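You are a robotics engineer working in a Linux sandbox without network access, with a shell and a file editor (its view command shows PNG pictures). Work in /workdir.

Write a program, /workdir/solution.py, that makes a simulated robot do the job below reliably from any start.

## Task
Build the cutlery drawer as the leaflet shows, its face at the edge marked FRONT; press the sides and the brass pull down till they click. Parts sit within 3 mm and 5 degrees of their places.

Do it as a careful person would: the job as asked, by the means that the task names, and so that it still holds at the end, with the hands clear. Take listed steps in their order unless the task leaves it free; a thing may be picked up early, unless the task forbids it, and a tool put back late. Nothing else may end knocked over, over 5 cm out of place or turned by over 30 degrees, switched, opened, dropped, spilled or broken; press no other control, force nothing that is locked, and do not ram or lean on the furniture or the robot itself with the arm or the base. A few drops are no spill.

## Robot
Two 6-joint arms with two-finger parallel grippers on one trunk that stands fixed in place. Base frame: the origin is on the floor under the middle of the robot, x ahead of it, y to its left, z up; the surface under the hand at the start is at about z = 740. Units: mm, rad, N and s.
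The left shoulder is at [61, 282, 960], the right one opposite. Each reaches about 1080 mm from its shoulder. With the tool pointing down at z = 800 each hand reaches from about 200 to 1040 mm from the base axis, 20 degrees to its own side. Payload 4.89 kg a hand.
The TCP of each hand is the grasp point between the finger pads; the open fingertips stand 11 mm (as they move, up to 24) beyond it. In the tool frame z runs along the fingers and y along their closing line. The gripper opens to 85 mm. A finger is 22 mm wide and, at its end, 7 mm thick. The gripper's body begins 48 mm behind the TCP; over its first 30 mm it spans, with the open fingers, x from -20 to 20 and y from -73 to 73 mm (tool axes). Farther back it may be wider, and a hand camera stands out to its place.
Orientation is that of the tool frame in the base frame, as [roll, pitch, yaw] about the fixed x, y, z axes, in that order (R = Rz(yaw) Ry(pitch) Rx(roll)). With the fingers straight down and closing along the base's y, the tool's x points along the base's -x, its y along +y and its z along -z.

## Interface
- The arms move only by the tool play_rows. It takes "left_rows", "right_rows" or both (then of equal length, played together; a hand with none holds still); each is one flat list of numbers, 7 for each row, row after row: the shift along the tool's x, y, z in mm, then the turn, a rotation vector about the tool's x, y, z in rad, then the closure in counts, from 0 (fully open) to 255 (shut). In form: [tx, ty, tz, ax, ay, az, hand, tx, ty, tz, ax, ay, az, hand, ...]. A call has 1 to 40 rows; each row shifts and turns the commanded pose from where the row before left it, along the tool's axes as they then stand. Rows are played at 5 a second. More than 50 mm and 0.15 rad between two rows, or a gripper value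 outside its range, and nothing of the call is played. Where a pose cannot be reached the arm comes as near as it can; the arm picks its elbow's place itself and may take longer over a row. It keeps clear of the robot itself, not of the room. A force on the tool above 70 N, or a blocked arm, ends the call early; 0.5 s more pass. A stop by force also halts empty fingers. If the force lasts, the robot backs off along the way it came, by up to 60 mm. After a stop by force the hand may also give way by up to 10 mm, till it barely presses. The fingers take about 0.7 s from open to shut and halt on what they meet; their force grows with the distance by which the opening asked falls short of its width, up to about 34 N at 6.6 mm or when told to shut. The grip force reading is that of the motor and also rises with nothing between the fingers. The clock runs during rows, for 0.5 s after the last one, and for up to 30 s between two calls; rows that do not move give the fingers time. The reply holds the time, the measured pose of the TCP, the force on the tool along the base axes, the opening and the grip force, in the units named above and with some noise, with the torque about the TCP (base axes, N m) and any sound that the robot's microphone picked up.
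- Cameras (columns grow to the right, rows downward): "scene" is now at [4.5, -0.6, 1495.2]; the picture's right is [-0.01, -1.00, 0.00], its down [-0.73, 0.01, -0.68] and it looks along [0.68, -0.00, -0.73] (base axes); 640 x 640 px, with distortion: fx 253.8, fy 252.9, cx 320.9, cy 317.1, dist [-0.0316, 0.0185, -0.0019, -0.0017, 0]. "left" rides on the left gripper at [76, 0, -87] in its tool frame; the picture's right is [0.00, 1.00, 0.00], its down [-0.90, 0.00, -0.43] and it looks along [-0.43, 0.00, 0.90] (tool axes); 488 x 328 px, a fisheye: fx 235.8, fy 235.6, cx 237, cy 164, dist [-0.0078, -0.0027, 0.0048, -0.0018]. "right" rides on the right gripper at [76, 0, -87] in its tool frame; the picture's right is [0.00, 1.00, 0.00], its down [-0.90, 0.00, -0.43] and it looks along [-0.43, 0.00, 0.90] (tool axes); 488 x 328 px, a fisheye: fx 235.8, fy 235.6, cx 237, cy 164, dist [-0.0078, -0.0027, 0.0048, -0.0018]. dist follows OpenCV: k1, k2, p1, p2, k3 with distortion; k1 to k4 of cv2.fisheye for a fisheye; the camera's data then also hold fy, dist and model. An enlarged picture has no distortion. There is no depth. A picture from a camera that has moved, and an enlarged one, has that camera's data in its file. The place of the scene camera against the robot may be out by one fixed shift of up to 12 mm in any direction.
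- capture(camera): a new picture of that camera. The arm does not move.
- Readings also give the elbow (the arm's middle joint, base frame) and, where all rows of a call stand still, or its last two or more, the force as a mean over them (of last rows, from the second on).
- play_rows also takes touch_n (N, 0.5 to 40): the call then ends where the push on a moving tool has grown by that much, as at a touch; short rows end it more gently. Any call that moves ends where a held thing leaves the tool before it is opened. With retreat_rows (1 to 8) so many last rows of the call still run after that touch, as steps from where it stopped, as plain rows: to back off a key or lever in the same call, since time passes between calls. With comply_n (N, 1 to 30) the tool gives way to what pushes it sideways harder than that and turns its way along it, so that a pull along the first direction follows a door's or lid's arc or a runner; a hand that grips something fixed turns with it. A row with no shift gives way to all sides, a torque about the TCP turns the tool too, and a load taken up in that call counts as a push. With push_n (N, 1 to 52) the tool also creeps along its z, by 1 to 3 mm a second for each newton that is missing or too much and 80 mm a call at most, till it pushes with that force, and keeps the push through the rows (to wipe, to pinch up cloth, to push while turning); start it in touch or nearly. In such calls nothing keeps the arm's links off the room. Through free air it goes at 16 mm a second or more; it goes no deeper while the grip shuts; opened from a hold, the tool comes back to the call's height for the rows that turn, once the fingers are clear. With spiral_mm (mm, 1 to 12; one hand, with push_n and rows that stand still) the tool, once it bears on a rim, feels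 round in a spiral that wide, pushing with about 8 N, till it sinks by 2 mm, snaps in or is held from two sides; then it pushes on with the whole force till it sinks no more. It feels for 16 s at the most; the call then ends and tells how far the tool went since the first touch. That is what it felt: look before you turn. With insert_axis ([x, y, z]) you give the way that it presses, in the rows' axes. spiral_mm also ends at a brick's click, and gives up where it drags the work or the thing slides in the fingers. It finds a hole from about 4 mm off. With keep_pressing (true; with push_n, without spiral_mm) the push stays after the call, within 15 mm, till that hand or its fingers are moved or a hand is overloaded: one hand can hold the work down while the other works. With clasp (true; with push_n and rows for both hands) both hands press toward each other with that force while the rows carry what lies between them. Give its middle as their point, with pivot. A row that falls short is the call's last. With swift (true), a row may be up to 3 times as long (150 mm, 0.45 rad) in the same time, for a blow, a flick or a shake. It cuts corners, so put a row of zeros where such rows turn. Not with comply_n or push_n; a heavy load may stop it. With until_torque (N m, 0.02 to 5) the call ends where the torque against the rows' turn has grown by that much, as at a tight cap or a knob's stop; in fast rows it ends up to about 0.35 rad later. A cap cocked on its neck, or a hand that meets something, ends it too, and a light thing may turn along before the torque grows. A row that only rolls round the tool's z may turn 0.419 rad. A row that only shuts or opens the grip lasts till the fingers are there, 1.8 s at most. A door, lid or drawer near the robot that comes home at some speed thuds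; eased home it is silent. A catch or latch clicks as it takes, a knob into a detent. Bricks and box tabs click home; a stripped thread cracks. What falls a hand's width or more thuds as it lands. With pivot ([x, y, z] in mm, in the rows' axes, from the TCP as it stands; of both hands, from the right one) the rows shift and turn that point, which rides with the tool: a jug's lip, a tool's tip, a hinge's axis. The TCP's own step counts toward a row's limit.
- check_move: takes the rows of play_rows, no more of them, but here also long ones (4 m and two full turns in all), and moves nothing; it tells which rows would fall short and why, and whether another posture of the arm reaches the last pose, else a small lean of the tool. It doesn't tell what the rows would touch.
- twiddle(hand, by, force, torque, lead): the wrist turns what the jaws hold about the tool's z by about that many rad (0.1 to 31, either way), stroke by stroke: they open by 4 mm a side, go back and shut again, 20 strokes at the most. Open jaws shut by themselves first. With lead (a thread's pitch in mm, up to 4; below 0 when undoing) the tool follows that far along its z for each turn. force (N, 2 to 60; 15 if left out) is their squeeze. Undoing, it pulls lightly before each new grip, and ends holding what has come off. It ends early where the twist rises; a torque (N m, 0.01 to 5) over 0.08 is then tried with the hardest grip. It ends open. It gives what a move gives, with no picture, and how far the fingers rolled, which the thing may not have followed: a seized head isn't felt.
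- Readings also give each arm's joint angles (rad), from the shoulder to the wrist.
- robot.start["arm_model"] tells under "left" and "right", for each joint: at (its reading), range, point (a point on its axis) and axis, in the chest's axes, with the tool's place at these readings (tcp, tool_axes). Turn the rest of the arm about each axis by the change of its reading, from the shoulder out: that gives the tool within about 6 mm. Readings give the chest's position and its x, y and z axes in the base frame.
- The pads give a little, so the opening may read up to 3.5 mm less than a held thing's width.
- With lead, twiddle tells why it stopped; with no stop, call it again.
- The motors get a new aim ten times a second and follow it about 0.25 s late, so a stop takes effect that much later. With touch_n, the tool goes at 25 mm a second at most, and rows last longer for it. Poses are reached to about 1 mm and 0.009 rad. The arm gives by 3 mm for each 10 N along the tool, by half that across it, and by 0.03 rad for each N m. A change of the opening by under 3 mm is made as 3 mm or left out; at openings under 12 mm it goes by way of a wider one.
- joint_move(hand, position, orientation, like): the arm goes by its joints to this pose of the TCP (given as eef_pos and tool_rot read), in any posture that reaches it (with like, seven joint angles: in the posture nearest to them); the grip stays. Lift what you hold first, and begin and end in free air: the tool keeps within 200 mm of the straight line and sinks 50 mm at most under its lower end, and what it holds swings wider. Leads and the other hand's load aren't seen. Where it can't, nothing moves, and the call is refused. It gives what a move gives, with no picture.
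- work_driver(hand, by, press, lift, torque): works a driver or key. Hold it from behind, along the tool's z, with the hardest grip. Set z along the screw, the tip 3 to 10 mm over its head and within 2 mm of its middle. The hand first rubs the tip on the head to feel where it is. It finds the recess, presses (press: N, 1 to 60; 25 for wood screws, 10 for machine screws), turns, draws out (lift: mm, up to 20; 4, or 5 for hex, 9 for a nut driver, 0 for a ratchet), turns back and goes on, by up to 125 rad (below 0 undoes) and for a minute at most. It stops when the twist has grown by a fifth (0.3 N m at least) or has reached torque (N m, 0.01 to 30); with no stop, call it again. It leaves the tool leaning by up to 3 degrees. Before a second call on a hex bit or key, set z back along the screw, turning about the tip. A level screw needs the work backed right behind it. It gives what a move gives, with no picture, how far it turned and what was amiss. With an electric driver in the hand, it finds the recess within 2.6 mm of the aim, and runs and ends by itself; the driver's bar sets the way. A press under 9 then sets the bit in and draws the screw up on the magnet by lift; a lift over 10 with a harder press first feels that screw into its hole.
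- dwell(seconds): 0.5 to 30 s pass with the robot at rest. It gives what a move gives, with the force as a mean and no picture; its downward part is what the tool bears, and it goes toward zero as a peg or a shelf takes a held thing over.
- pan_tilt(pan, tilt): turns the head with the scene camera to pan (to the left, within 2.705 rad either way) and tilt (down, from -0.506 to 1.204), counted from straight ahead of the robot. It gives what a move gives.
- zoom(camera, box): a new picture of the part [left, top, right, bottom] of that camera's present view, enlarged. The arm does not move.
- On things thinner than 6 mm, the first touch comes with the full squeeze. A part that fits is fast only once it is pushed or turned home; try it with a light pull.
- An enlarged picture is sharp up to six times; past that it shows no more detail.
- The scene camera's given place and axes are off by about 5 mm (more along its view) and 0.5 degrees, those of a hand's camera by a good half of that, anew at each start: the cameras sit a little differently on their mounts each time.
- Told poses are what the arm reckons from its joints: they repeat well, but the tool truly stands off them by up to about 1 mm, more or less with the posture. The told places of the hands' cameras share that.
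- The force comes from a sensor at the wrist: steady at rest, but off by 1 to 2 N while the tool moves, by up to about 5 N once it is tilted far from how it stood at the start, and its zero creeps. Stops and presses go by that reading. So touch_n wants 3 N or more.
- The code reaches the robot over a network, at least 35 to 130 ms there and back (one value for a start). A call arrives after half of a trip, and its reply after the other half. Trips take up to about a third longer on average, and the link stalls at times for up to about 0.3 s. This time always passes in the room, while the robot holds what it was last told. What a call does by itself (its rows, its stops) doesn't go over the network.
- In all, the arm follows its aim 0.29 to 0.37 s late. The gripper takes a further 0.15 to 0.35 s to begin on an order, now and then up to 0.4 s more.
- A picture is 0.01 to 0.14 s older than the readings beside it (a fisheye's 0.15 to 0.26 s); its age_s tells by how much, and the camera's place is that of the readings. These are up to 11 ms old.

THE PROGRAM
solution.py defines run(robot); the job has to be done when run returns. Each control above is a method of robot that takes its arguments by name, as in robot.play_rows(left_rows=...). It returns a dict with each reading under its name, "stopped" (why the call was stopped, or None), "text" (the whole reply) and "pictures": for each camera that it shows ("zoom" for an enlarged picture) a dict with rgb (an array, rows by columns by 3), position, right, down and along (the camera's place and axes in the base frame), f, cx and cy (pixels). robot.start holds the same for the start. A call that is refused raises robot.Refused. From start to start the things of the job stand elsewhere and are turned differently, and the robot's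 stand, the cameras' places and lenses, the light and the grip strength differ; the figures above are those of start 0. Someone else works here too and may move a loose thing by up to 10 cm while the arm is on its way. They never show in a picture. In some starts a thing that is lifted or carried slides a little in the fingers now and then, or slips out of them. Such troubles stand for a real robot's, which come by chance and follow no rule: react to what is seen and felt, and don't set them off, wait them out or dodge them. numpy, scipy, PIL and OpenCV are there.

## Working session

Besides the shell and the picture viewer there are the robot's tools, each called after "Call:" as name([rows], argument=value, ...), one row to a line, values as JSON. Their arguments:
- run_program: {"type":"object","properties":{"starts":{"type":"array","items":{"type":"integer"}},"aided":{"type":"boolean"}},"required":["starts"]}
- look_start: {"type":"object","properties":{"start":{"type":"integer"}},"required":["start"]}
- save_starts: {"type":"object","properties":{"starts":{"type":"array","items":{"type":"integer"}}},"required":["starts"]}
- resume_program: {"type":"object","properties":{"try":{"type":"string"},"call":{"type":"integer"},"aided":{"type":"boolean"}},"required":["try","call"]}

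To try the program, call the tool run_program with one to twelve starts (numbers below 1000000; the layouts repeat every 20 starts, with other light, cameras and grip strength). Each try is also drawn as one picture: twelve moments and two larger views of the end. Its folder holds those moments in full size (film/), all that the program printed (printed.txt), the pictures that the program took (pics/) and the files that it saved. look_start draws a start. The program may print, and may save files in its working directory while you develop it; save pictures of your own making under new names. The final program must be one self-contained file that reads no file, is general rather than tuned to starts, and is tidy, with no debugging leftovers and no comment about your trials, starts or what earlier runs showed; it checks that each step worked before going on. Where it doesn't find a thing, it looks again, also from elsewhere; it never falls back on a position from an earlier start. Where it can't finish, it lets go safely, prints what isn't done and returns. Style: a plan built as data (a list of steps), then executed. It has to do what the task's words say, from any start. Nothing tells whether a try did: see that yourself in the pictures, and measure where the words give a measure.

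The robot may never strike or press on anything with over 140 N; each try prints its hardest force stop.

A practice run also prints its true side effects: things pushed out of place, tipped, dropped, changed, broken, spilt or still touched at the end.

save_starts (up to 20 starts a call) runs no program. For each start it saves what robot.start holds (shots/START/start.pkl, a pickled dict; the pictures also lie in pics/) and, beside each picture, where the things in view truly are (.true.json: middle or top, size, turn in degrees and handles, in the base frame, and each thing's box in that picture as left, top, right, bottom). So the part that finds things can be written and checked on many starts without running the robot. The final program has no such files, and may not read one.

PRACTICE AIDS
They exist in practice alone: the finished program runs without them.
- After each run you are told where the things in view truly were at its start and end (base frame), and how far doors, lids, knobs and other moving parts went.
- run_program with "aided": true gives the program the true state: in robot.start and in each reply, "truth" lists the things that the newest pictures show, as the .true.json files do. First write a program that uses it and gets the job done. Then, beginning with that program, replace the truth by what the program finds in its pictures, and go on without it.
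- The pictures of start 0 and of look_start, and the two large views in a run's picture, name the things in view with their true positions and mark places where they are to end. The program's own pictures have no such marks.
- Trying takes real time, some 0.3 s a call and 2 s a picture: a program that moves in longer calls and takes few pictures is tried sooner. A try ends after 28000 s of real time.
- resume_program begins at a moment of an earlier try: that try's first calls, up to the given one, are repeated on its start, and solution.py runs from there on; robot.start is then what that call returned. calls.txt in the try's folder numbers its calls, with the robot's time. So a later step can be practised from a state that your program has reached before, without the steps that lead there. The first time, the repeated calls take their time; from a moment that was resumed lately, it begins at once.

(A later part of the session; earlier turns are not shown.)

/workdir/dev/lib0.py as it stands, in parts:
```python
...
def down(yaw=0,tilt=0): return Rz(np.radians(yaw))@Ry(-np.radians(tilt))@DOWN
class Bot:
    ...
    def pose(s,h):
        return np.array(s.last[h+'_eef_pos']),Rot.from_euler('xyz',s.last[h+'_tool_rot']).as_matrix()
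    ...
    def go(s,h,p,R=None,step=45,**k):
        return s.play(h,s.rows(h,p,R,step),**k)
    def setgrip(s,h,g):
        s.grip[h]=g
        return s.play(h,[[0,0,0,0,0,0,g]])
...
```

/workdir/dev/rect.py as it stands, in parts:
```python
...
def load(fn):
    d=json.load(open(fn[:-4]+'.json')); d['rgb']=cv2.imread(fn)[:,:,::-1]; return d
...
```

Call:
run_program(starts=[17])

```text
start 17: the program ran to its end; ended at 211 s after 184 calls; force stops 0; side effects: none; picture: runs/008_start17/film.png
truly, at the start (base frame, mm): drawer bottom middle [806.0, 4.0, 746.0], turned 93.0 degrees; inner front middle [725.0, -345.0, 784.0], turned -90.0 degrees; drawer back middle [770.0, -345.0, 784.0], turned -90.0 degrees; cross divider middle [787.0, -172.0, 762.0], turned -179.0 degrees; long divider middle [815.0, 260.0, 772.0], turned 0.0 degrees; long divider middle [815.0, 298.0, 772.0], turned 0.0 degrees; long divider middle [815.0, 336.0, 772.0], turned 0.0 degrees; short divider middle [769.0, 374.0, 772.0], turned 0.0 degrees; short divider middle [861.0, 374.0, 772.0], turned 0.0 degrees; drawer face middle [832.0, -345.0, 797.0], turned -90.0 degrees; top till middle [1002.0, -367.0, 751.0], turned -158.0 degrees; left drawer side middle [815.0, 219.0, 779.0], turned -90.0 degrees; right drawer side middle [815.0, 175.0, 779.0], turned -90.0 degrees; edge pull middle [1100.0, 312.0, 748.0], turned -172.0 degrees
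truly, at the end (base frame, mm): drawer bottom middle [806.0, 4.0, 746.0], turned 93.0 degrees; inner front middle [725.0, -345.0, 784.0], turned -90.0 degrees; drawer back middle [770.0, -345.0, 784.0], turned -90.0 degrees; cross divider middle [787.0, -172.0, 762.0], turned -179.0 degrees; long divider middle [815.0, 260.0, 772.0], turned 0.0 degrees; long divider middle [815.0, 298.0, 772.0], turned 0.0 degrees; long divider middle [815.0, 336.0, 772.0], turned 0.0 degrees; short divider middle [769.0, 374.0, 772.0], turned 0.0 degrees; short divider middle [861.0, 374.0, 772.0], turned 0.0 degrees; drawer face middle [832.0, -345.0, 797.0], turned -90.0 degrees; top till middle [1002.0, -367.0, 751.0], turned -158.0 degrees; left drawer side middle [815.0, 219.0, 779.0], turned -90.0 degrees; right drawer side middle [815.0, 175.0, 779.0], turned -90.0 degrees; edge pull middle [1100.0, 312.0, 748.0], turned -172.0 degrees; leaflet middle [1080.0, 13.0, 873.0], turned -86.0 degrees
```

```bash
cd /workdir; cat > /tmp/a.py <<'EOF'
import pickle,numpy as np,glob
from scipy.spatial.transform import Rotation as Rot
np.set_printoptions(precision=1,suppress=True,linewidth=200,floatmode='fixed')
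log=pickle.load(open(sorted(glob.glob('runs/*/log.pkl'))[-1],'rb'))
for k,(v,p,e,q) in enumerate(log):
    p=np.array(p);R=Rot.from_euler('xyz',e).as_matrix();q=np.array(q)
    if v is None: pc,Rc=p.copy(),R.copy(); print('----')
    else:
        pc=pc+Rc@v[:3]; Rc=Rc@Rot.from_rotvec(v[3:]).as_matrix()
        if k%91<22 or 45<k%91<60:
            print('err',p-pc,Rot.from_matrix(R@Rc.T).as_rotvec()*1e3,'step',p-pp,Rot.from_matrix(R@Rp.T).as_rotvec()*1e3,'dq',np.round((q-qp)*1e3).astype(int)[[0,1,3,4,5,6]])
    pp,Rp,qp=p,R,q
EOF
python3 /tmp/a.py
```

```text
----
err [0.6 0.5 0.0] [-1.7  1.0 -1.6] step [0.3 0.0 0.9] [ 6.0  6.0 -8.2] dq [-4  0 -3 -5 -9  3]
err [0.7 0.2 0.1] [-2.9 -3.1  0.6] step [-0.1  0.2  0.0] [-8.2  1.0 10.2] dq [ 4  1 -6 -7  9 -7]
err [ 0.0  0.1 -0.1] [2.1 0.1 0.2] step [-1.4 -1.0 -0.7] [10.2  9.0 -1.1] dq [ -5  -1   4  -4 -12  -3]
err [-0.3  0.1  0.3] [-3.9 -2.6  2.7] step [ 0.1 -0.2  1.3] [0.0 0.0 0.0] dq [ 0  0 -2 -2  0 -2]
err [0.0 0.5 0.2] [-1.1  1.4 -0.2] step [ 0.1  0.2 -1.1] [-5.0  7.0 -5.1] dq [  0   3  -7 -12   1   9]
err [ 0.3 -0.0  0.3] [ 2.3  1.0 -4.3] step [-0.1 -0.7  0.8] [-0.0  0.0 -1.0] dq [ 0 -2  0 -2  0 -2]
err [0.5 0.1 0.1] [-0.1 -1.1  3.1] step [ 0.2  0.9 -1.1] [ 0.0 -1.0 10.2] dq [ 0  4 -2  2  0 -7]
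err [ 0.6  0.5 -0.1] [-4.0 -2.7  3.1] step [-0.1  0.1  0.0] [-10.2  -6.0  -1.8] dq [ 5 -2  2  5 13  4]
err [ 0.0 -0.2  0.5] [-5.4 -0.8 -3.9] step [0.2 0.0 0.0] [ 3.0  8.0 -0.1] dq [ -2   4  -7 -12  -4  -2]
err [0.5 0.4 0.4] [-2.9  3.5 -2.2] step [ 0.8 -0.1  0.0] [-2.0 -0.0  9.0] dq [ 0  1 -3 -2  0 -9]
err [-0.1 -0.1 -0.3] [-3.5 -1.3  0.6] step [-0.4 -1.1  0.1] [-1.9 -8.0  0.0] dq [ 0 -3 10 14  4  0]
err [-0.4 -0.1  0.7] [ 1.5  3.7 -1.7] step [0.3 0.9 1.3] [11.1  7.1 -9.2] dq [ -3   0  -5  -8 -13   7]
err [-0.2 -0.2  0.3] [ 0.5  1.8 -2.9] step [ 0.3  0.8 -0.4] [-0.0 -0.0 -9.2] dq [ 1  2 -2  0  0  9]
err [ 0.7 -0.1  0.8] [0.6 1.3 1.7] step [0.0 0.0 0.0] [0.0 0.0 0.0] dq [0 0 0 0 0 0]
err [ 0.5 -0.4  0.0] [-1.6  0.5 -2.6] step [ 0.0  0.2 -1.2] [-9.3 -6.9 -7.8] dq [ 4  0  4  7 13 14]
err [0.3 0.3 0.4] [-0.7 -2.2 -1.3] step [-1.1  1.6  1.4] [-4.9  5.1 -5.9] dq [  3   1  -9 -13   1   8]
err [-0.2  0.4  0.2] [-2.6 -0.9  1.5] step [ 0.2  1.0 -1.0] [-7.0  1.1  7.2] dq [ 4  6 -7 -5  7 -3]
err [ 0.5 -0.5 -0.1] [-0.8  1.1 -1.7] step [ 0.1 -0.1  0.2] [  1.0   1.0 -10.0] dq [ 0  0  2  0 -1  9]
err [-0.0 -0.0  0.2] [-0.6 -4.5 -1.3] step [0.4 1.0 0.1] [ 8.0 -2.1  7.8] dq [-2 -2  3  7 -7 -9]
err [ 0.2 -0.3  0.2] [ 1.4 -1.1 -0.3] step [-0.3 -0.3 -0.9] [9.1 8.9 7.8] dq [ -3   2  -3  -7 -11 -11]
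err [0.1 0.1 0.1] [ 2.3  2.8 -4.4] step [ 0.2  0.3 -1.0] [0.0 0.0 0.0] dq [0 1 0 2 2 0]
err [ 0.1  0.1 -0.2] [-3.3 -3.0  0.1] step [-3.4  4.1  3.7] [-22.7  22.3 -45.9] dq [ 11   9 -32 -53  13  57]
err [0.3 0.2 0.5] [-5.3 -3.7  1.5] step [-4.3 -0.8 -4.8] [-48.9   0.4 -19.9] dq [15  8 -1 -9 41 39]
err [0.6 0.3 0.5] [ 0.9  2.0 -3.1] step [-5.0 -0.2 -4.0] [-16.1 -14.9 -27.2] dq [ 9 -8 28 25 20 36]
err [0.5 0.1 0.6] [-1.6 -1.1 -1.0] step [-1.2 -4.9  1.9] [38.4 -8.2  7.3] dq [-17 -23  35  35 -34 -26]
err [-0.3  0.2  0.9] [-4.4 -0.8 -1.3] step [0.4 1.3 4.7] [-44.3  19.3 -30.7] dq [ 12  18 -49 -66  34  46]
err [0.1 0.0 0.0] [-0.4 -2.2  4.3] step [-3.9  1.9  4.8] [-17.6   4.2 -25.0] dq [  9  -4  -9 -25  10  36]
err [-0.2 -0.0  0.7] [ 1.1  0.8 -0.8] step [-0.7  3.0 -5.7] [ 12.3 -28.9   8.3] dq [ 3 -7 37 61 -2 -5]
err [0.2 0.8 0.7] [-2.5  1.6 -0.6] step [-2.7  0.4 -1.0] [35.6 19.9 17.5] dq [-10  -7   8  -3 -36 -31]
err [-0.1 -0.0 -0.0] [-2.6  4.4 -1.4] step [ 3.8  3.1 -2.0] [ 8.0 43.5 35.7] dq [ -4  30 -52 -60 -18 -44]
err [0.5 0.3 0.0] [ 1.2 -2.0 -1.1] step [-1.5 -1.3  4.3] [-12.1 -17.3  19.0] dq [  5 -14  14  14  18 -10]
err [0.3 0.3 0.3] [-1.9  1.9 -0.2] step [-5.7 -3.4  0.9] [ 37.6 -33.8 -36.7] dq [-12 -39  72  77 -27  20]
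err [-0.1 -0.3  0.7] [ 1.2  2.3 -1.1] step [-3.6  0.6  3.9] [ -7.6 -46.5 -18.9] dq [ 11 -26  41  56  21  32]
err [ 0.5 -0.2  0.7] [-0.1 -0.1  2.3] step [-1.8  2.1 -1.4] [ 36.8 -31.2  -2.6] dq [ -7 -19  49  70 -26  -4]
err [ 0.2 -0.2  0.3] [ 1.1 -2.0  2.0] step [ 1.8  5.6 -5.5] [ 35.8   2.7 -18.3] dq [ -4   9   2  19 -35  16]
----
err [-0.6 -0.2 -0.0] [-2.9 -2.6 -5.6] step [-1.2  0.3  0.0] [0.0 0.0 0.0] dq [ 2 -2  3  0  0  0]
err [ 0.1 -0.0  0.2] [ 0.4 -0.6 -7.1] step [1.3 0.0 0.1] [0.4 7.8 0.0] dq [ -4   5 -10 -12  -3  -2]
err [ 0.0  0.3 -0.3] [ 2.3 -2.2 -2.8] step [-0.4 -0.2 -0.8] [ 8.6 -3.2  7.9] dq [ -1  -1   7   7  -7 -10]
err [-0.8  0.3 -0.3] [ 0.8 -3.0  0.6] step [-0.9  0.3 -0.3] [-8.7  3.1  9.1] dq [ 3  0 -4 -5  7 -6]
err [-0.5 -0.1  0.2] [ 0.4 -1.7  0.0] step [-0.1 -1.4  0.4] [ 6.1 -1.9  7.0] dq [ -3  -4   7   7  -6 -10]
err [-0.6  0.4 -0.6] [ 3.6  2.0 -3.5] step [-0.1  0.1 -0.2] [0.0 0.0 0.0] dq [ 0  0  0 -2  0  0]
err [-0.1 -0.4 -0.7] [ 1.9 -0.6 -0.9] step [0.0 0.0 0.1] [0.0 0.0 0.0] dq [0 0 0 0 0 0]
err [-0.6  0.3 -0.2] [ 2.2 -5.4 -6.8] step [0.0 0.0 0.0] [0.0 0.0 0.0] dq [0 0 0 0 0 0]
err [-0.4  0.1 -0.5] [-0.8  1.3  0.7] step [ 0.1 -1.1 -1.2] [3.0 8.7 8.1] dq [ -4   4  -3  -9  -3 -11]
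err [-0.2 -0.5 -0.0] [-1.0  1.2 -2.0] step [ 0.0 -0.1  0.1] [ 6.7 -0.5  0.9] dq [-2 -4  5  7 -9 -3]
err [-0.4  0.4 -0.4] [-2.8 -2.3 -0.6] step [ 0.5  0.1 -0.8] [0.0 0.0 0.0] dq [-1  4 -2  0  0  0]
err [-0.5 -0.1 -0.4] [-3.5  3.0 -2.4] step [ 0.5 -1.1  1.0] [0.0 0.0 0.0] dq [ 0 -2 -1 -2  0 -2]
err [-0.7  0.6 -0.1] [ 1.9  2.1 -6.8] step [ 0.0 -0.1  0.0] [ 9.3 -1.7 -0.1] dq [-4 -2  5  7 -7 -3]
err [-0.4  0.5 -0.4] [-0.6 -0.2 -4.2] step [ 1.1 -0.5 -0.6] [-7.5 -5.4 -0.1] dq [2 2 0 4 9 1]
err [-0.6  0.3 -0.1] [ 2.6 -1.9 -0.3] step [-1.1  0.0 -0.1] [10.2 -1.3 -0.1] dq [-2 -5  8  9 -9 -1]
err [-0.6  0.3 -0.1] [2.4 4.4 3.6] step [ 1.0 -0.2  0.9] [-2.2  0.2  0.0] dq [-2  1 -5 -6  0  0]
err [-0.5  0.2 -0.7] [ 1.5  4.0 -0.4] step [0.0 0.0 0.0] [-8.0  1.1  0.1] dq [ 4  2 -5 -5  9  1]
err [-0.2 -0.2  0.1] [-2.1  0.9 -5.4] step [0.0 0.1 0.0] [0.0 0.0 0.0] dq [0 0 0 0 0 0]
err [-0.2  0.1  0.1] [ 3.1 -1.8 -1.8] step [ 0.0 -0.1  0.0] [10.2 -1.2  8.9] dq [ -4  -2   5   5  -9 -12]
err [-0.6  0.0 -0.4] [ 1.2 -1.6 -3.3] step [0.0 0.8 0.3] [-2.0 -8.4 -0.2] dq [ 4 -1  5 13  5  4]
err [-0.4 -0.2  0.1] [ 6.5  1.0 -5.3] step [-0.9  0.3  0.0] [0.0 0.0 0.0] dq [ 0 -2  4  1 -1  0]
err [-0.8  0.2 -0.0] [-0.5  2.3  0.3] step [ 0.8 -3.1 -5.9] [ 10.3 -50.3   9.8] dq [ -4 -14  56  93   2 -13]
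err [-0.8 -0.2  0.4] [ 2.8 -2.1 -0.5] step [4.4 0.5 1.4] [-6.2 31.4  8.3] dq [ -1  19 -48 -60  -4 -10]
err [-0.3  0.0  0.2] [ 0.2  1.5 -1.6] step [ 5.4 -0.7 -1.9] [-23.1 -38.5  32.4] dq [  8   4  11  42  32 -26]
err [-0.8  0.1 -0.2] [-1.5  4.8 -0.4] step [-3.7  4.0 -4.2] [-44.8  23.2  44.7] dq [ 18  17 -30 -45  35 -27]
err [-0.2  0.0 -0.4] [-1.6  1.1 -1.0] step [ 5.2 -1.7  5.7] [-28.0 -13.5 -27.1] dq [  7   4 -21 -12  33  34]
err [-0.2  0.1  0.0] [ 0.9  2.8 -2.4] step [0.5 0.3 3.0] [-32.6 -24.0 -31.6] dq [14 -4  0  8 40 42]
err [-0.9  0.1  0.0] [-0.2 -3.1 -0.2] step [-0.2  5.7 -0.3] [-57.2   0.6 -18.1] dq [ 26  23 -40 -41  54  45]
err [-0.3  0.1 -0.4] [ 0.4 -0.4 -6.1] step [-2.5  1.4 -5.1] [ 31.6 -32.1  19.9] dq [ -4 -17  58  82 -19 -23]
err [ 0.1  0.3 -0.2] [ 0.2 -1.7 -0.2] step [-3.2  0.5  3.3] [-8.7 12.2 34.1] dq [  4  -6  -4 -20   2 -33]
err [-0.3  0.1 -0.2] [ 2.1 -0.6  3.1] step [ 1.4  5.9 -1.1] [ -9.2  13.0 -28.1] dq [  9  18 -35 -34   5  37]
err [-0.3  0.0  0.2] [-2.0 -1.1 -3.2] step [0.8 5.3 3.0] [ 29.4 -32.8   8.5] dq [  0 -14  30  55 -18  -7]
err [-0.9 -0.4 -0.2] [-0.3  5.2 -3.7] step [ 1.1  5.7 -1.1] [ 27.2   3.8 -18.0] dq [ -2   5  -7   2 -26  19]
err [-0.2  0.1 -0.0] [ 4.2  2.8 -4.0] step [ 3.4  4.3 -0.7] [  8.9  -2.4 -37.4] dq [  3  10 -16  -3  -3  40]
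err [-0.4  0.3 -0.4] [ 0.3  3.2 -1.8] step [4.2 0.4 0.0] [  6.0 -36.7  25.4] dq [  0  -5  23  57   5 -26]
```

```bash
cd /workdir; cat > /tmp/a.py <<'EOF'
import pickle,numpy as np,glob
from scipy.spatial.transform import Rotation as Rot
np.set_printoptions(precision=2,suppress=True,linewidth=200,floatmode='fixed')
log=pickle.load(open(sorted(glob.glob('runs/*/log.pkl'))[-1],'rb'))
for sl in (slice(0,46),slice(46,91),slice(91,137),slice(137,182)):
    L=log[sl]
    P=np.array([l[1] for l in L]); R=Rot.from_euler('xyz',[l[2] for l in L])
    def best(x,rng):
        s=np.linspace(*rng,600); c=np.abs(np.exp(2j*np.pi*x[None]/s[:,None]).mean(1)); return '%.4f(%.2f)'%(s[c.argmax()],c.max())
    print('pos',[best(P[:,i],(0.6,1.6)) for i in range(3)])
    E=np.array([l[2] for l in L]); E=np.unwrap(E,axis=0)
    print('eul',[best(E[:,i],(0.005,0.012)) for i in range(3)])
    V=(R*R[0].inv()).as_rotvec(); print('base',[best(V[:,i],(0.005,0.012)) for i in range(3)])
    V=(R[0].inv()*R).as_rotvec(); print('tool',[best(V[:,i],(0.005,0.012)) for i in range(3)])
    V=(R*Rot.from_matrix(np.diag([-1,1,-1.])).inv()).as_rotvec(); print('rel',[best(V[:,i],(0.005,0.012)) for i in range(3)])
    Q=np.array([l[3] for l in L]); print('q',[best(Q[:,i],(0.0013,0.012)) for i in (0,1,3,4,5,6)])
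EOF
python3 /tmp/a.py
```

```text
pos ['0.6000(0.35)', '0.8571(0.28)', '0.9740(0.27)']
eul ['0.0093(0.38)', '0.0086(0.42)', '0.0088(0.71)']
base ['0.0093(0.39)', '0.0086(0.42)', '0.0088(0.72)']
tool ['0.0093(0.39)', '0.0086(0.42)', '0.0088(0.72)']
rel ['0.0093(0.39)', '0.0086(0.42)', '0.0088(0.72)']
q ['0.0025(0.48)', '0.0024(0.57)', '0.0023(0.63)', '0.0023(0.52)', '0.0017(0.51)', '0.0024(0.54)']
pos ['0.6234(0.27)', '0.6501(0.33)', '0.9723(0.39)']
eul ['0.0050(0.35)', '0.0067(0.30)', '0.0084(0.28)']
base ['0.0081(0.32)', '0.0066(0.45)', '0.0061(0.41)']
tool ['0.0055(0.21)', '0.0056(0.28)', '0.0065(0.31)']
rel ['0.0077(0.30)', '0.0065(0.32)', '0.0064(0.30)']
q ['0.0017(0.62)', '0.0017(0.56)', '0.0017(0.45)', '0.0017(0.69)', '0.0023(0.52)', '0.0017(0.53)']
pos ['1.0257(0.53)', '0.6000(0.27)', '1.3780(0.23)']
eul ['0.0065(0.32)', '0.0069(0.39)', '0.0086(0.85)']
base ['0.0088(0.71)', '0.0092(0.31)', '0.0085(0.86)']
tool ['0.0064(0.28)', '0.0100(0.35)', '0.0085(0.86)']
rel ['0.0050(0.26)', '0.0065(0.27)', '0.0086(0.85)']
q ['0.0018(0.62)', '0.0017(0.63)', '0.0017(0.63)', '0.0023(0.57)', '0.0031(0.55)', '0.0017(0.62)']
pos ['0.6601(0.27)', '0.6434(0.29)', '0.6751(0.29)']
eul ['0.0072(0.35)', '0.0099(0.24)', '0.0091(0.30)']
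base ['0.0078(0.31)', '0.0077(0.38)', '0.0055(0.35)']
tool ['0.0061(0.31)', '0.0059(0.27)', '0.0067(0.36)']
rel ['0.0057(0.35)', '0.0063(0.35)', '0.0065(0.25)']
q ['0.0017(0.53)', '0.0017(0.64)', '0.0017(0.64)', '0.0017(0.45)', '0.0017(0.51)', '0.0017(0.46)']
```

```bash
cd /workdir
cat dev/lib0.py > solution.py; cat >> solution.py <<'EOF'
def run(robot):
    b=Bot(robot)
    G=lambda w:int(round(255*(1-w/85)))
    def T(r,name): return [t for t in r['truth'] if t['name']==name][0]
    for h,name,yaw,top in (('left','right drawer side',0,818),('right','inner front',90,818),('left','long divider',0,795)):
        t=T(robot.start,name); c=np.array(t['centre'])
        b.setgrip(h,G(28))
        b.go(h,[c[0],c[1],900],down(yaw))
        b.go(h,[c[0],c[1],top-8],down(yaw))
        b.setgrip(h,255)
        b.go(h,[c[0],c[1],900],down(yaw))
        out=[]
        sg=1 if h=='left' else -1
        for i in range(8):
            r=b.go(h,[650+80*(i%2),sg*100+c[1]*0.3,900+50*(i%3)],down(yaw+40*(i%2)))
            if r['stopped']: b.go(h,[650+80*(i%2),sg*100+c[1]*0.3,900+50*(i%3)],down(yaw+40*(i%2)))
            p,R=b.pose(h)
            cap=robot.capture(camera=h)
            ts=[t for t in cap['truth'] if t['name']==name]
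            t=min(ts,key=lambda t:np.linalg.norm(t['centre']-p))
            out.append('%s t%d w%.1f'%(np.round(R.T@(t['centre']-p)).astype(int),t['tilt'],r[h+'_gripper_width']))
        print(name,' | '.join(out))
        b.go(h,[c[0],c[1],900],down(yaw))
        b.go(h,[c[0],c[1],top+20],down(yaw))
        b.go(h,[c[0],c[1],top-10],down(yaw),touch_n=6)
        b.setgrip(h,G(28))
        b.go(h,[c[0],c[1],950],down(yaw))
        b.go(h,[550,sg*450,1000],down(0))
EOF
```

```text
(no output)
```

Call:
run_program(starts=[0,5,6,7,9,10,11,12], aided=true)

```text
start 0: the program ran to its end; ended at 102 s after 81 calls; force stops 0; side effects: none; picture: runs/009_start0/film.png
truly, at the start (base frame, mm): drawer bottom middle [842.0, 29.0, 746.0], turned -90.0 degrees; inner front middle [725.0, -295.0, 784.0], turned -90.0 degrees; drawer back middle [770.0, -295.0, 784.0], turned -90.0 degrees; cross divider middle [620.0, -49.0, 762.0], turned 67.0 degrees; long divider middle [815.0, 310.0, 772.0], turned 0.0 degrees; long divider middle [815.0, 348.0, 772.0], turned 0.0 degrees; long divider middle [815.0, 386.0, 772.0], turned 0.0 degrees; short divider middle [769.0, 424.0, 772.0], turned 0.0 degrees; short divider middle [861.0, 424.0, 772.0], turned 0.0 degrees; drawer face middle [832.0, -295.0, 797.0], turned -90.0 degrees; top till middle [1065.0, -342.0, 751.0], turned -63.0 degrees; left drawer side middle [815.0, 269.0, 779.0], turned -90.0 degrees; right drawer side middle [815.0, 225.0, 779.0], turned -90.0 degrees; edge pull middle [960.0, 338.0, 748.0], turned 96.0 degrees
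truly, at the end (base frame, mm): drawer bottom middle [842.0, 29.0, 746.0], turned -90.0 degrees; inner front middle [725.0, -295.0, 784.0], turned -90.0 degrees; drawer back middle [770.0, -295.0, 784.0], turned -90.0 degrees; cross divider middle [620.0, -49.0, 762.0], turned 67.0 degrees; long divider middle [813.0, 310.0, 772.0], turned 0.0 degrees; long divider middle [815.0, 348.0, 772.0], turned 0.0 degrees; long divider middle [815.0, 386.0, 772.0], turned 0.0 degrees; short divider middle [769.0, 424.0, 772.0], turned 0.0 degrees; short divider middle [861.0, 424.0, 772.0], turned 0.0 degrees; drawer face middle [832.0, -295.0, 797.0], turned -90.0 degrees; top till middle [1065.0, -342.0, 751.0], turned -63.0 degrees; left drawer side middle [816.0, 269.0, 779.0], turned -90.0 degrees; right drawer side middle [815.0, 225.0, 779.0], turned -90.0 degrees; edge pull middle [960.0, 338.0, 748.0], turned 96.0 degrees
right drawer side [ 1  0 31] t0 w14.0 | [ 0  0 31] t0 w14.0 | [ 1  0 37] t0 w14.0 | [ 1  0 38] t0 w14.0 | [ 1 -1 37] t0 w14.0 | [ 1  0 37] t0 w14.0 | [ 1 -1 37] t1 w14.0 | [ 1  0 36] t0 w14.0
STOPPED stopped in row 1 (left hand): the force on the tool changed by as much as was asked; the commanded pose now lies on the row's line, as far along as the tool got
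inner front [ 0 -1 25] t0 w12.0 | [ 0  1 26] t0 w12.0 | [-1 -1 32] t0 w12.0 | [ 0  0 32] t0 w12.0 | [ 0 -1 32] t0 w12.0 | [ 0 -1 32] t0 w12.0 | [ 0  0 32] t0 w12.0 | [ 0  0 32] t0 w12.0
STOPPED stopped in row 1 (right hand): the force on the tool changed by as much as was asked; the commanded pose now lies on the row's line, as far along as the tool got
long divider [ 2  0 26] t0 w8.0 | [ 2  0 25] t1 w8.0 | [ 2  0 25] t0 w8.0 | [ 2  0 30] t0 w8.0 | [ 1  0 29] t0 w8.0 | [ 3  0 30] t0 w8.0 | [ 1  0 29] t0 w8.0 | [ 2  1 30] t0 w8.0
STOPPED stopped in row 1 (left hand): the force on the tool changed by as much as was asked; the commanded pose now lies on the row's line, as far along as the tool got

start 5: the program ran to its end; ended at 104 s after 81 calls; force stops 0; side effects: none; picture: runs/009_start5/film.png
truly, at the start (base frame, mm): drawer bottom middle [804.0, -21.0, 746.0], turned -87.0 degrees; inner front middle [675.0, -345.0, 784.0], turned -90.0 degrees; drawer back middle [720.0, -345.0, 784.0], turned -90.0 degrees; cross divider middle [535.0, -127.0, 762.0], turned 87.0 degrees; long divider middle [765.0, 260.0, 772.0], turned 0.0 degrees; long divider middle [765.0, 298.0, 772.0], turned 0.0 degrees; long divider middle [765.0, 336.0, 772.0], turned 0.0 degrees; short divider middle [719.0, 374.0, 772.0], turned 0.0 degrees; short divider middle [811.0, 374.0, 772.0], turned 0.0 degrees; drawer face middle [782.0, -345.0, 797.0], turned -90.0 degrees; top till middle [935.0, -387.0, 751.0], turned 158.0 degrees; left drawer side middle [765.0, 219.0, 779.0], turned -90.0 degrees; right drawer side middle [765.0, 175.0, 779.0], turned -90.0 degrees; edge pull middle [956.0, 201.0, 748.0], turned 111.0 degrees
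truly, at the end (base frame, mm): drawer bottom middle [804.0, -21.0, 746.0], turned -87.0 degrees; inner front middle [675.0, -345.0, 784.0], turned -90.0 degrees; drawer back middle [720.0, -345.0, 784.0], turned -90.0 degrees; cross divider middle [535.0, -127.0, 762.0], turned 87.0 degrees; long divider middle [763.0, 260.0, 772.0], turned 0.0 degrees; long divider middle [765.0, 298.0, 772.0], turned 0.0 degrees; long divider middle [765.0, 336.0, 772.0], turned 0.0 degrees; short divider middle [719.0, 374.0, 772.0], turned 0.0 degrees; short divider middle [811.0, 374.0, 772.0], turned 0.0 degrees; drawer face middle [781.0, -345.0, 797.0], turned -90.0 degrees; top till middle [935.0, -387.0, 751.0], turned 158.0 degrees; left drawer side middle [766.0, 219.0, 779.0], turned -90.0 degrees; right drawer side middle [765.0, 175.0, 779.0], turned -90.0 degrees; edge pull middle [956.0, 201.0, 748.0], turned 111.0 degrees
right drawer side [ 0  0 31] t0 w13.9 | [ 0  0 30] t0 w13.9 | [ 0  0 31] t1 w13.9 | [ 0  0 31] t0 w13.9 | [ 0  1 30] t0 w13.9 | [ 0  0 31] t0 w13.9 | [ 0  1 31] t0 w13.9 | [-1  0 31] t0 w13.9
inner front [ 0  0 26] t1 w12.0 | [ 1  0 26] t0 w12.0 | [ 0  0 25] t0 w12.0 | [ 0  0 26] t5 w12.0 | [ 0  0 26] t4 w12.0 | [ 0  0 26] t5 w12.0 | [ 0  1 26] t4 w12.0 | [ 0 -1 25] t4 w12.0
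STOPPED stopped in row 1 (right hand): the force on the tool changed by as much as was asked; the commanded pose now lies on the row's line, as far along as the tool got
long divider [ 3  1 23] t1 w7.9 | [ 3  0 23] t1 w7.9 | [ 3  0 23] t1 w7.9 | [ 3  1 24] t1 w7.9 | [ 3  1 24] t1 w7.9 | [ 2  0 23] t1 w7.9 | [ 3  0 23] t1 w7.9 | [ 2  0 23] t1 w7.9
STOPPED stopped in row 1 (left hand): the force on the tool changed by as much as was asked; the commanded pose now lies on the row's line, as far along as the tool got

start 6: the program ran to its end; ended at 102 s after 81 calls; force stops 1, the hardest at 70 N; side effects: none; picture: runs/009_start6/film.png
truly, at the start (base frame, mm): drawer bottom middle [772.0, -73.0, 746.0], turned -83.0 degrees; inner front middle [675.0, -395.0, 784.0], turned -90.0 degrees; drawer back middle [720.0, -395.0, 784.0], turned -90.0 degrees; cross divider middle [616.0, -174.0, 772.0], turned -145.0 degrees; long divider middle [765.0, 210.0, 772.0], turned 0.0 degrees; long divider middle [765.0, 248.0, 772.0], turned 0.0 degrees; long divider middle [765.0, 286.0, 772.0], turned 0.0 degrees; short divider middle [719.0, 324.0, 772.0], turned 0.0 degrees; short divider middle [811.0, 324.0, 772.0], turned 0.0 degrees; drawer face middle [782.0, -395.0, 797.0], turned -90.0 degrees; top till middle [941.0, -440.0, 751.0], turned -94.0 degrees; left drawer side middle [765.0, 169.0, 779.0], turned -90.0 degrees; right drawer side middle [765.0, 125.0, 779.0], turned -90.0 degrees; edge pull middle [1011.0, 216.0, 748.0], turned 98.0 degrees
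truly, at the end (base frame, mm): drawer bottom middle [772.0, -73.0, 746.0], turned -83.0 degrees; inner front middle [676.0, -396.0, 784.0], turned -90.0 degrees; drawer back middle [720.0, -395.0, 784.0], turned -90.0 degrees; cross divider middle [616.0, -174.0, 772.0], turned -145.0 degrees; long divider middle [765.0, 209.0, 772.0], turned 0.0 degrees; long divider middle [765.0, 248.0, 772.0], turned 0.0 degrees; long divider middle [765.0, 286.0, 772.0], turned 0.0 degrees; short divider middle [719.0, 324.0, 772.0], turned 0.0 degrees; short divider middle [811.0, 324.0, 772.0], turned 0.0 degrees; drawer face middle [781.0, -395.0, 797.0], turned -90.0 degrees; top till middle [941.0, -440.0, 751.0], turned -94.0 degrees; left drawer side middle [766.0, 168.0, 779.0], turned -90.0 degrees; right drawer side middle [764.0, 125.0, 779.0], turned -90.0 degrees; edge pull middle [1011.0, 216.0, 748.0], turned 98.0 degrees
right drawer side [ 2  0 30] t0 w14.0 | [ 1  0 31] t0 w14.0 | [ 1  1 30] t0 w14.0 | [ 1  0 30] t0 w14.0 | [ 2  0 30] t0 w14.0 | [ 1  0 37] t0 w14.0 | [ 1  0 38] t0 w14.0 | [ 1 -1 38] t0 w14.0
STOPPED stopped in row 1 (left hand): the force on the tool changed by as much as was asked; the commanded pose now lies on the row's line, as far along as the tool got
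inner front [ 1  0 25] t0 w12.0 | [ 1  0 26] t0 w12.0 | [ 1  0 26] t1 w12.0 | [ 1  1 26] t3 w12.0 | [ 1  0 26] t2 w12.0 | [ 1  0 26] t2 w12.0 | [ 1  0 26] t2 w12.0 | [ 1  0 26] t2 w12.0
STOPPED stopped in row 3 (left hand): the force on the tool passed its limit at 70 N (the readings are from after the stop); the commanded pose is now the measured one
long divider [ 0  0 28] t0 w8.0 | [ 0  0 29] t0 w8.0 | [ 0  0 28] t0 w8.0 | [-1  0 29] t0 w8.0 | [ 0  0 28] t0 w8.0 | [ 0  1 28] t0 w8.0 | [ 0  0 29] t0 w8.0 | [-1  1 33] t0 w8.0
STOPPED stopped in row 1 (left hand): the force on the tool changed by as much as was asked; the commanded pose now lies on the row's line, as far along as the tool got

start 7: the program ran to its end; ended at 97 s after 82 calls; force stops 0; side effects: none; picture: runs/009_start7/film.png
truly, at the start (base frame, mm): drawer bottom middle [609.0, 91.0, 746.0], turned -90.0 degrees; inner front middle [625.0, -245.0, 784.0], turned -90.0 degrees; drawer back middle [670.0, -245.0, 784.0], turned -90.0 degrees; cross divider middle [599.0, -78.0, 762.0], turned -169.0 degrees; long divider middle [715.0, 360.0, 772.0], turned 0.0 degrees; long divider middle [715.0, 398.0, 772.0], turned 0.0 degrees; long divider middle [715.0, 436.0, 772.0], turned 0.0 degrees; short divider middle [669.0, 474.0, 772.0], turned 0.0 degrees; short divider middle [761.0, 474.0, 772.0], turned 0.0 degrees; drawer face middle [732.0, -245.0, 797.0], turned -90.0 degrees; top till middle [832.0, -288.0, 751.0], turned 90.0 degrees; left drawer side middle [715.0, 319.0, 779.0], turned -90.0 degrees; right drawer side middle [715.0, 275.0, 779.0], turned -90.0 degrees; edge pull middle [838.0, 11.0, 748.0], turned 152.0 degrees
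truly, at the end (base frame, mm): drawer bottom middle [609.0, 91.0, 746.0], turned -90.0 degrees; inner front middle [625.0, -244.0, 784.0], turned -90.0 degrees; drawer back middle [670.0, -245.0, 784.0], turned -90.0 degrees; cross divider middle [599.0, -78.0, 762.0], turned -169.0 degrees; long divider middle [717.0, 360.0, 772.0], turned 0.0 degrees; long divider middle [715.0, 398.0, 772.0], turned 0.0 degrees; long divider middle [715.0, 436.0, 772.0], turned 0.0 degrees; short divider middle [669.0, 474.0, 772.0], turned 0.0 degrees; short divider middle [761.0, 474.0, 772.0], turned 0.0 degrees; drawer face middle [732.0, -245.0, 797.0], turned -90.0 degrees; top till middle [832.0, -288.0, 751.0], turned 90.0 degrees; left drawer side middle [716.0, 319.0, 779.0], turned -90.0 degrees; right drawer side middle [701.0, 177.0, 785.0], turned -60.0 degrees; edge pull middle [838.0, 11.0, 748.0], turned 152.0 degrees
STOPPED stopped in row 4 (left hand): the held thing left the tool; the commanded pose is now the measured one
right drawer side [ 0  0 30] t1 w14.0 | [ 0  0 31] t0 w14.0 | [-49  -7 215] t4 w0.0 | [ 25  15 115] t4 w0.0 | [-51  -5 165] t4 w0.0 | [ 25  13 214] t4 w0.0 | [-51  -5 115] t4 w0.0 | [ 26  15 165] t4 w0.0
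inner front [ 0  0 30] t0 w12.1 | [-1  0 30] t0 w12.1 | [ 0  0 30] t0 w12.1 | [-1  0 29] t1 w12.1 | [-1  0 34] t1 w12.1 | [ 0  0 35] t1 w12.1 | [-1  0 34] t0 w12.1 | [-1  0 35] t1 w12.1
STOPPED stopped in row 1 (right hand): the force on the tool changed by as much as was asked; the commanded pose now lies on the row's line, as far along as the tool got
long divider [ 2  0 24] t1 w8.2 | [ 2  0 25] t1 w8.2 | [ 2  0 24] t1 w8.2 | [ 2  0 25] t1 w8.2 | [ 2  1 25] t1 w8.2 | [ 2  0 25] t1 w8.2 | [ 2  0 25] t1 w8.2 | [ 2  0 25] t1 w8.2
STOPPED stopped in row 1 (left hand): the force on the tool changed by as much as was asked; the commanded pose now lies on the row's line, as far along as the tool got

start 9: the program ran to its end; ended at 98 s after 81 calls; force stops 1, the hardest at 70 N; side effects: none; picture: runs/009_start9/film.png
truly, at the start (base frame, mm): drawer bottom middle [689.0, 104.0, 746.0], turned -94.0 degrees; inner front middle [625.0, -245.0, 784.0], turned -90.0 degrees; drawer back middle [670.0, -245.0, 784.0], turned -90.0 degrees; cross divider middle [692.0, 50.0, 774.0], turned 167.0 degrees; long divider middle [715.0, 360.0, 772.0], turned 0.0 degrees; long divider middle [715.0, 398.0, 772.0], turned 0.0 degrees; long divider middle [715.0, 436.0, 772.0], turned 0.0 degrees; short divider middle [669.0, 474.0, 772.0], turned 0.0 degrees; short divider middle [761.0, 474.0, 772.0], turned 0.0 degrees; drawer face middle [732.0, -245.0, 797.0], turned -90.0 degrees; top till middle [891.0, -259.0, 751.0], turned -109.0 degrees; left drawer side middle [715.0, 319.0, 779.0], turned -90.0 degrees; right drawer side middle [715.0, 275.0, 779.0], turned -90.0 degrees; edge pull middle [1008.0, 349.0, 748.0], turned 148.0 degrees
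truly, at the end (base frame, mm): drawer bottom middle [689.0, 104.0, 746.0], turned -94.0 degrees; inner front middle [624.0, -245.0, 784.0], turned -90.0 degrees; drawer back middle [670.0, -245.0, 784.0], turned -90.0 degrees; cross divider middle [692.0, 50.0, 774.0], turned 167.0 degrees; long divider middle [715.0, 360.0, 772.0], turned 0.0 degrees; long divider middle [715.0, 398.0, 772.0], turned 0.0 degrees; long divider middle [715.0, 436.0, 772.0], turned 0.0 degrees; short divider middle [669.0, 474.0, 772.0], turned 0.0 degrees; short divider middle [761.0, 474.0, 772.0], turned 0.0 degrees; drawer face middle [732.0, -245.0, 797.0], turned -90.0 degrees; top till middle [891.0, -259.0, 751.0], turned -109.0 degrees; left drawer side middle [715.0, 319.0, 779.0], turned -90.0 degrees; right drawer side middle [715.0, 275.0, 779.0], turned -90.0 degrees; edge pull middle [1008.0, 349.0, 748.0], turned 148.0 degrees
right drawer side [ 1 -1 30] t0 w13.9 | [ 2  0 30] t0 w13.9 | [ 2 -1 30] t0 w13.9 | [ 1  0 31] t0 w13.9 | [ 0 -1 30] t0 w13.9 | [ 1  0 31] t0 w13.9 | [ 1 -1 30] t0 w13.9 | [ 1  0 31] t0 w13.9
STOPPED stopped in row 1 (left hand): the force on the tool changed by as much as was asked; the commanded pose now lies on the row's line, as far along as the tool got
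inner front [ 0  0 25] t0 w12.0 | [ 0  0 25] t0 w12.0 | [ 0  0 26] t0 w12.0 | [ 0  0 25] t1 w12.0 | [ 0  0 24] t0 w12.0 | [ 0  0 26] t0 w12.0 | [-1  0 24] t0 w12.0 | [ 0  0 25] t1 w12.0
STOPPED stopped in row 1 (right hand): the force on the tool changed by as much as was asked; the commanded pose now lies on the row's line, as far along as the tool got
STOPPED stopped in row 3 (left hand): the force on the tool passed its limit at 70 N (the readings are from after the stop); the commanded pose is now the measured one
long divider [ 0  0 27] t1 w7.9 | [ 0  0 27] t0 w7.9 | [ 0  0 26] t1 w7.9 | [ 1  0 27] t0 w7.9 | [ 1  0 26] t1 w7.9 | [ 1  0 27] t0 w7.9 | [ 1 -1 27] t1 w7.9 | [ 1 -1 26] t0 w7.9
STOPPED stopped in row 1 (left hand): the force on the tool changed by as much as was asked; the commanded pose now lies on the row's line, as far along as the tool got

start 10: the program ran to its end; ended at 96 s after 82 calls; force stops 0; side effects: none; picture: runs/009_start10/film.png
truly, at the start (base frame, mm): drawer bottom middle [736.0, 31.0, 746.0], turned 93.0 degrees; inner front middle [625.0, -295.0, 784.0], turned -90.0 degrees; drawer back middle [670.0, -295.0, 784.0], turned -90.0 degrees; cross divider middle [508.0, -86.0, 762.0], turned 63.0 degrees; long divider middle [715.0, 310.0, 772.0], turned 0.0 degrees; long divider middle [715.0, 348.0, 772.0], turned 0.0 degrees; long divider middle [715.0, 386.0, 772.0], turned 0.0 degrees; short divider middle [669.0, 424.0, 772.0], turned 0.0 degrees; short divider middle [761.0, 424.0, 772.0], turned 0.0 degrees; drawer face middle [732.0, -295.0, 797.0], turned -90.0 degrees; top till middle [864.0, -386.0, 751.0], turned -105.0 degrees; left drawer side middle [715.0, 269.0, 779.0], turned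 -90.0 degrees; right drawer side middle [715.0, 225.0, 779.0], turned -90.0 degrees; edge pull middle [973.0, 335.0, 748.0], turned -147.0 degrees
truly, at the end (base frame, mm): drawer bottom middle [736.0, 31.0, 746.0], turned 93.0 degrees; inner front middle [625.0, -294.0, 784.0], turned -90.0 degrees; drawer back middle [670.0, -295.0, 784.0], turned -90.0 degrees; cross divider middle [508.0, -86.0, 762.0], turned 63.0 degrees; long divider middle [713.0, 310.0, 772.0], turned 0.0 degrees; long divider middle [715.0, 348.0, 772.0], turned 0.0 degrees; long divider middle [715.0, 386.0, 772.0], turned 0.0 degrees; short divider middle [669.0, 424.0, 772.0], turned 0.0 degrees; short divider middle [761.0, 424.0, 772.0], turned 0.0 degrees; drawer face middle [732.0, -295.0, 797.0], turned -90.0 degrees; top till middle [864.0, -386.0, 751.0], turned -105.0 degrees; left drawer side middle [717.0, 269.0, 779.0], turned -90.0 degrees; right drawer side middle [660.0, 167.0, 779.0], turned -86.0 degrees; edge pull middle [973.0, 335.0, 748.0], turned -147.0 degrees
STOPPED stopped in row 5 (left hand): the held thing left the tool; the commanded pose is now the measured one
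right drawer side [ 0 -1 31] t0 w13.9 | [ 0 -1 31] t1 w13.9 | [ 1  0 31] t0 w13.9 | [ 1  0 31] t0 w13.9 | [ 0  0 31] t1 w13.9 | [ 1  0 31] t0 w13.9 | [-10  -1 121] t0 w0.0 | [ 54  45 171] t0 w0.0
inner front [-1  0 26] t0 w11.9 | [-1  0 26] t1 w11.9 | [ 0  0 26] t0 w11.9 | [-1  0 29] t2 w11.9 | [ 0  0 29] t2 w11.9 | [-1  0 29] t1 w11.9 | [-1  0 29] t1 w11.9 | [-1  0 29] t1 w11.9
STOPPED stopped in row 1 (right hand): the force on the tool changed by as much as was asked; the commanded pose now lies on the row's line, as far along as the tool got
long divider [ 3  0 25] t1 w8.2 | [ 2  0 25] t0 w8.2 | [ 3  0 25] t0 w8.2 | [ 2  0 25] t0 w8.2 | [ 3  0 25] t1 w8.2 | [ 3  0 25] t0 w8.2 | [ 3  0 26] t0 w8.2 | [ 3  0 26] t1 w8.2
STOPPED stopped in row 1 (left hand): the force on the tool changed by as much as was asked; the commanded pose now lies on the row's line, as far along as the tool got

start 11: the program ran to its end; ended at 97 s after 82 calls; force stops 1, the hardest at 70 N; side effects: none; picture: runs/009_start11/film.png
truly, at the start (base frame, mm): drawer bottom middle [701.0, 65.0, 746.0], turned -83.0 degrees; inner front middle [625.0, -245.0, 784.0], turned -90.0 degrees; drawer back middle [670.0, -245.0, 784.0], turned -90.0 degrees; cross divider middle [516.0, -213.0, 762.0], turned -130.0 degrees; long divider middle [715.0, 360.0, 772.0], turned 0.0 degrees; long divider middle [715.0, 398.0, 772.0], turned 0.0 degrees; long divider middle [715.0, 436.0, 772.0], turned 0.0 degrees; short divider middle [669.0, 474.0, 772.0], turned 0.0 degrees; short divider middle [761.0, 474.0, 772.0], turned 0.0 degrees; drawer face middle [732.0, -245.0, 797.0], turned -90.0 degrees; top till middle [961.0, -244.0, 751.0], turned -86.0 degrees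; left drawer side middle [715.0, 319.0, 779.0], turned -90.0 degrees; right drawer side middle [715.0, 275.0, 779.0], turned -90.0 degrees; edge pull middle [968.0, 450.0, 748.0], turned -26.0 degrees
truly, at the end (base frame, mm): drawer bottom middle [701.0, 65.0, 746.0], turned -83.0 degrees; inner front middle [625.0, -245.0, 784.0], turned -90.0 degrees; drawer back middle [670.0, -245.0, 784.0], turned -90.0 degrees; cross divider middle [516.0, -213.0, 762.0], turned -130.0 degrees; long divider middle [714.0, 360.0, 772.0], turned 0.0 degrees; long divider middle [715.0, 398.0, 772.0], turned 0.0 degrees; long divider middle [715.0, 436.0, 772.0], turned 0.0 degrees; short divider middle [669.0, 474.0, 772.0], turned 0.0 degrees; short divider middle [761.0, 474.0, 772.0], turned 0.0 degrees; drawer face middle [732.0, -245.0, 797.0], turned -90.0 degrees; top till middle [961.0, -244.0, 751.0], turned -86.0 degrees; left drawer side middle [716.0, 319.0, 779.0], turned -90.0 degrees; right drawer side middle [701.0, 201.0, 765.0], turned -90.0 degrees; edge pull middle [968.0, 450.0, 748.0], turned -26.0 degrees
STOPPED stopped in row 5 (left hand): the held thing left the tool; the commanded pose is now the measured one
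right drawer side [ 1  0 30] t0 w14.0 | [ 0  0 30] t0 w14.0 | [ 0  0 30] t1 w14.0 | [ 11  32 135] t87 w0.0 | [-51  19 185] t87 w0.0 | [ 10  32 235] t87 w0.0 | [-50  19 135] t87 w0.0 | [  9  33 185] t87 w0.0
inner front [-1  0 26] t1 w12.0 | [ 0 -1 26] t1 w12.0 | [-1  0 25] t0 w12.0 | [-1  0 25] t1 w12.0 | [-1  0 25] t0 w12.0 | [ 0  0 26] t0 w12.0 | [-1  0 26] t0 w12.0 | [-1  0 26] t0 w12.0
STOPPED stopped in row 3 (left hand): the force on the tool passed its limit at 70 N (the readings are from after the stop); the commanded pose is now the measured one
long divider [ 1  0 27] t0 w8.1 | [ 1  0 27] t1 w8.1 | [ 1  0 34] t1 w8.1 | [ 1  0 33] t1 w8.1 | [ 2  0 33] t0 w8.1 | [ 1  0 33] t1 w8.1 | [ 1  0 34] t1 w8.1 | [ 1  0 33] t1 w8.1
STOPPED stopped in row 1 (left hand): the force on the tool changed by as much as was asked; the commanded pose now lies on the row's line, as far along as the tool got

start 12: the program ran to its end; ended at 100 s after 81 calls; force stops 0; side effects: none; picture: runs/009_start12/film.png
truly, at the start (base frame, mm): drawer bottom middle [629.0, -112.0, 746.0], turned 178.0 degrees; inner front middle [625.0, -445.0, 784.0], turned -90.0 degrees; drawer back middle [670.0, -445.0, 784.0], turned -90.0 degrees; cross divider middle [519.0, -386.0, 762.0], turned 58.0 degrees; long divider middle [715.0, 160.0, 772.0], turned 0.0 degrees; long divider middle [715.0, 198.0, 772.0], turned 0.0 degrees; long divider middle [715.0, 236.0, 772.0], turned 0.0 degrees; short divider middle [669.0, 274.0, 772.0], turned 0.0 degrees; short divider middle [761.0, 274.0, 772.0], turned 0.0 degrees; drawer face middle [732.0, -445.0, 797.0], turned -90.0 degrees; top till middle [883.0, -400.0, 751.0], turned 91.0 degrees; left drawer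 side middle [715.0, 119.0, 779.0], turned -90.0 degrees; right drawer side middle [715.0, 75.0, 779.0], turned -90.0 degrees; edge pull middle [840.0, 349.0, 748.0], turned -9.0 degrees
truly, at the end (base frame, mm): drawer bottom middle [629.0, -112.0, 746.0], turned 178.0 degrees; inner front middle [625.0, -445.0, 784.0], turned -90.0 degrees; drawer back middle [670.0, -445.0, 784.0], turned -90.0 degrees; cross divider middle [519.0, -386.0, 762.0], turned 58.0 degrees; long divider middle [712.0, 160.0, 772.0], turned 0.0 degrees; long divider middle [715.0, 198.0, 772.0], turned 0.0 degrees; long divider middle [715.0, 236.0, 772.0], turned 0.0 degrees; short divider middle [669.0, 274.0, 772.0], turned 0.0 degrees; short divider middle [761.0, 274.0, 772.0], turned 0.0 degrees; drawer face middle [732.0, -445.0, 797.0], turned -90.0 degrees; top till middle [883.0, -400.0, 751.0], turned 91.0 degrees; left drawer side middle [716.0, 119.0, 779.0], turned -90.0 degrees; right drawer side middle [716.0, 75.0, 779.0], turned -90.0 degrees; edge pull middle [840.0, 349.0, 748.0], turned -9.0 degrees
right drawer side [ 1  0 31] t1 w14.0 | [ 0  0 30] t0 w14.0 | [ 0  0 30] t0 w14.0 | [ 1  0 31] t0 w14.0 | [ 1  0 31] t1 w14.0 | [ 1  0 31] t0 w14.0 | [ 1  0 31] t0 w14.0 | [ 1  0 31] t1 w14.0
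STOPPED stopped in row 1 (left hand): the force on the tool changed by as much as was asked; the commanded pose now lies on the row's line, as far along as the tool got
inner front [ 0  0 26] t0 w12.1 | [-1  0 26] t0 w12.1 | [-1 -1 27] t0 w12.1 | [ 0  0 27] t0 w12.1 | [ 0  0 27] t0 w12.1 | [ 0  0 26] t0 w12.1 | [ 0  0 27] t0 w12.1 | [ 0  0 27] t0 w12.1
STOPPED stopped in row 1 (right hand): the force on the tool changed by as much as was asked; the commanded pose now lies on the row's line, as far along as the tool got
long divider [ 2  0 25] t0 w8.2 | [ 1  0 25] t0 w8.2 | [ 1  0 24] t0 w8.2 | [ 2  0 25] t0 w8.2 | [ 2  0 25] t0 w8.2 | [ 2  0 24] t0 w8.2 | [ 1  0 25] t0 w8.2 | [ 2  0 25] t0 w8.2
STOPPED stopped in row 1 (left hand): the force on the tool changed by as much as was asked; the commanded pose now lies on the row's line, as far along as the tool got
```

```bash
cd /workdir
cat > /tmp/a.py <<'EOF'
import pickle,cv2,numpy as np,json
ims=[]
for s in range(20):
    st=pickle.load(open(f'shots/{s}/start.pkl','rb')); d=st['pictures']['scene']
    Y,X=np.meshgrid(np.arange(900,-900,-4.),np.arange(1400,350,-4.))
    q=np.stack([X,Y,X*0+740],-1)-d['position']
    x,y=q@d['right']/(q@d['along']),q@d['down']/(q@d['along'])
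    k=d['dist'];r2=x*x+y*y;g=1+k[0]*r2+k[1]*r2*r2
    xd=x*g+2*k[2]*x*y+k[3]*(r2+2*x*x); yd=y*g+k[2]*(r2+2*y*y)+2*k[3]*x*y
    im=cv2.remap(d['rgb'][:,:,::-1].copy(),(d['cx']+d['f']*xd).astype('f4'),(d['cy']+d['fy']*yd).astype('f4'),cv2.INTER_CUBIC)
    for sg in (1,-1): cv2.circle(im,(int((900-sg*420)/4),int((1400-60)/4)),int(900/4),(0,255,0),1)
    for x in range(400,1400,100): cv2.putText(im,str(x),(0,int((1400-x)/4)+3),0,0.3,(0,255,255),1); cv2.line(im,(25,int((1400-x)/4)),(60,int((1400-x)/4)),(0,255,255),1)
    cv2.putText(im,str(s),(400,20),0,0.7,(0,0,255),2)
    ims.append(im)
cv2.imwrite('pics/m.png',np.vstack([np.hstack(ims[i*4:i*4+4]) for i in range(5)]))
EOF
python3 /tmp/a.py; grep -h leaflet -o -r runs/*/printed.txt | head -1; ls runs/009_start0/ runs/009_start0/pics | head -20; grep -ho '{"name": "leaflet[^}]*}' -r runs/009_start0/pics shots | sort | uniq | head
```

```text
runs/009_start0/:
calls.txt
film
film.png
pics
printed.txt
solution.py

runs/009_start0/pics:
000_left.json
000_left.png
000_right.json
000_right.png
000_scene.json
000_scene.png
008_left.json
008_left.png
010_left.json
010_left.png
013_left.json
```

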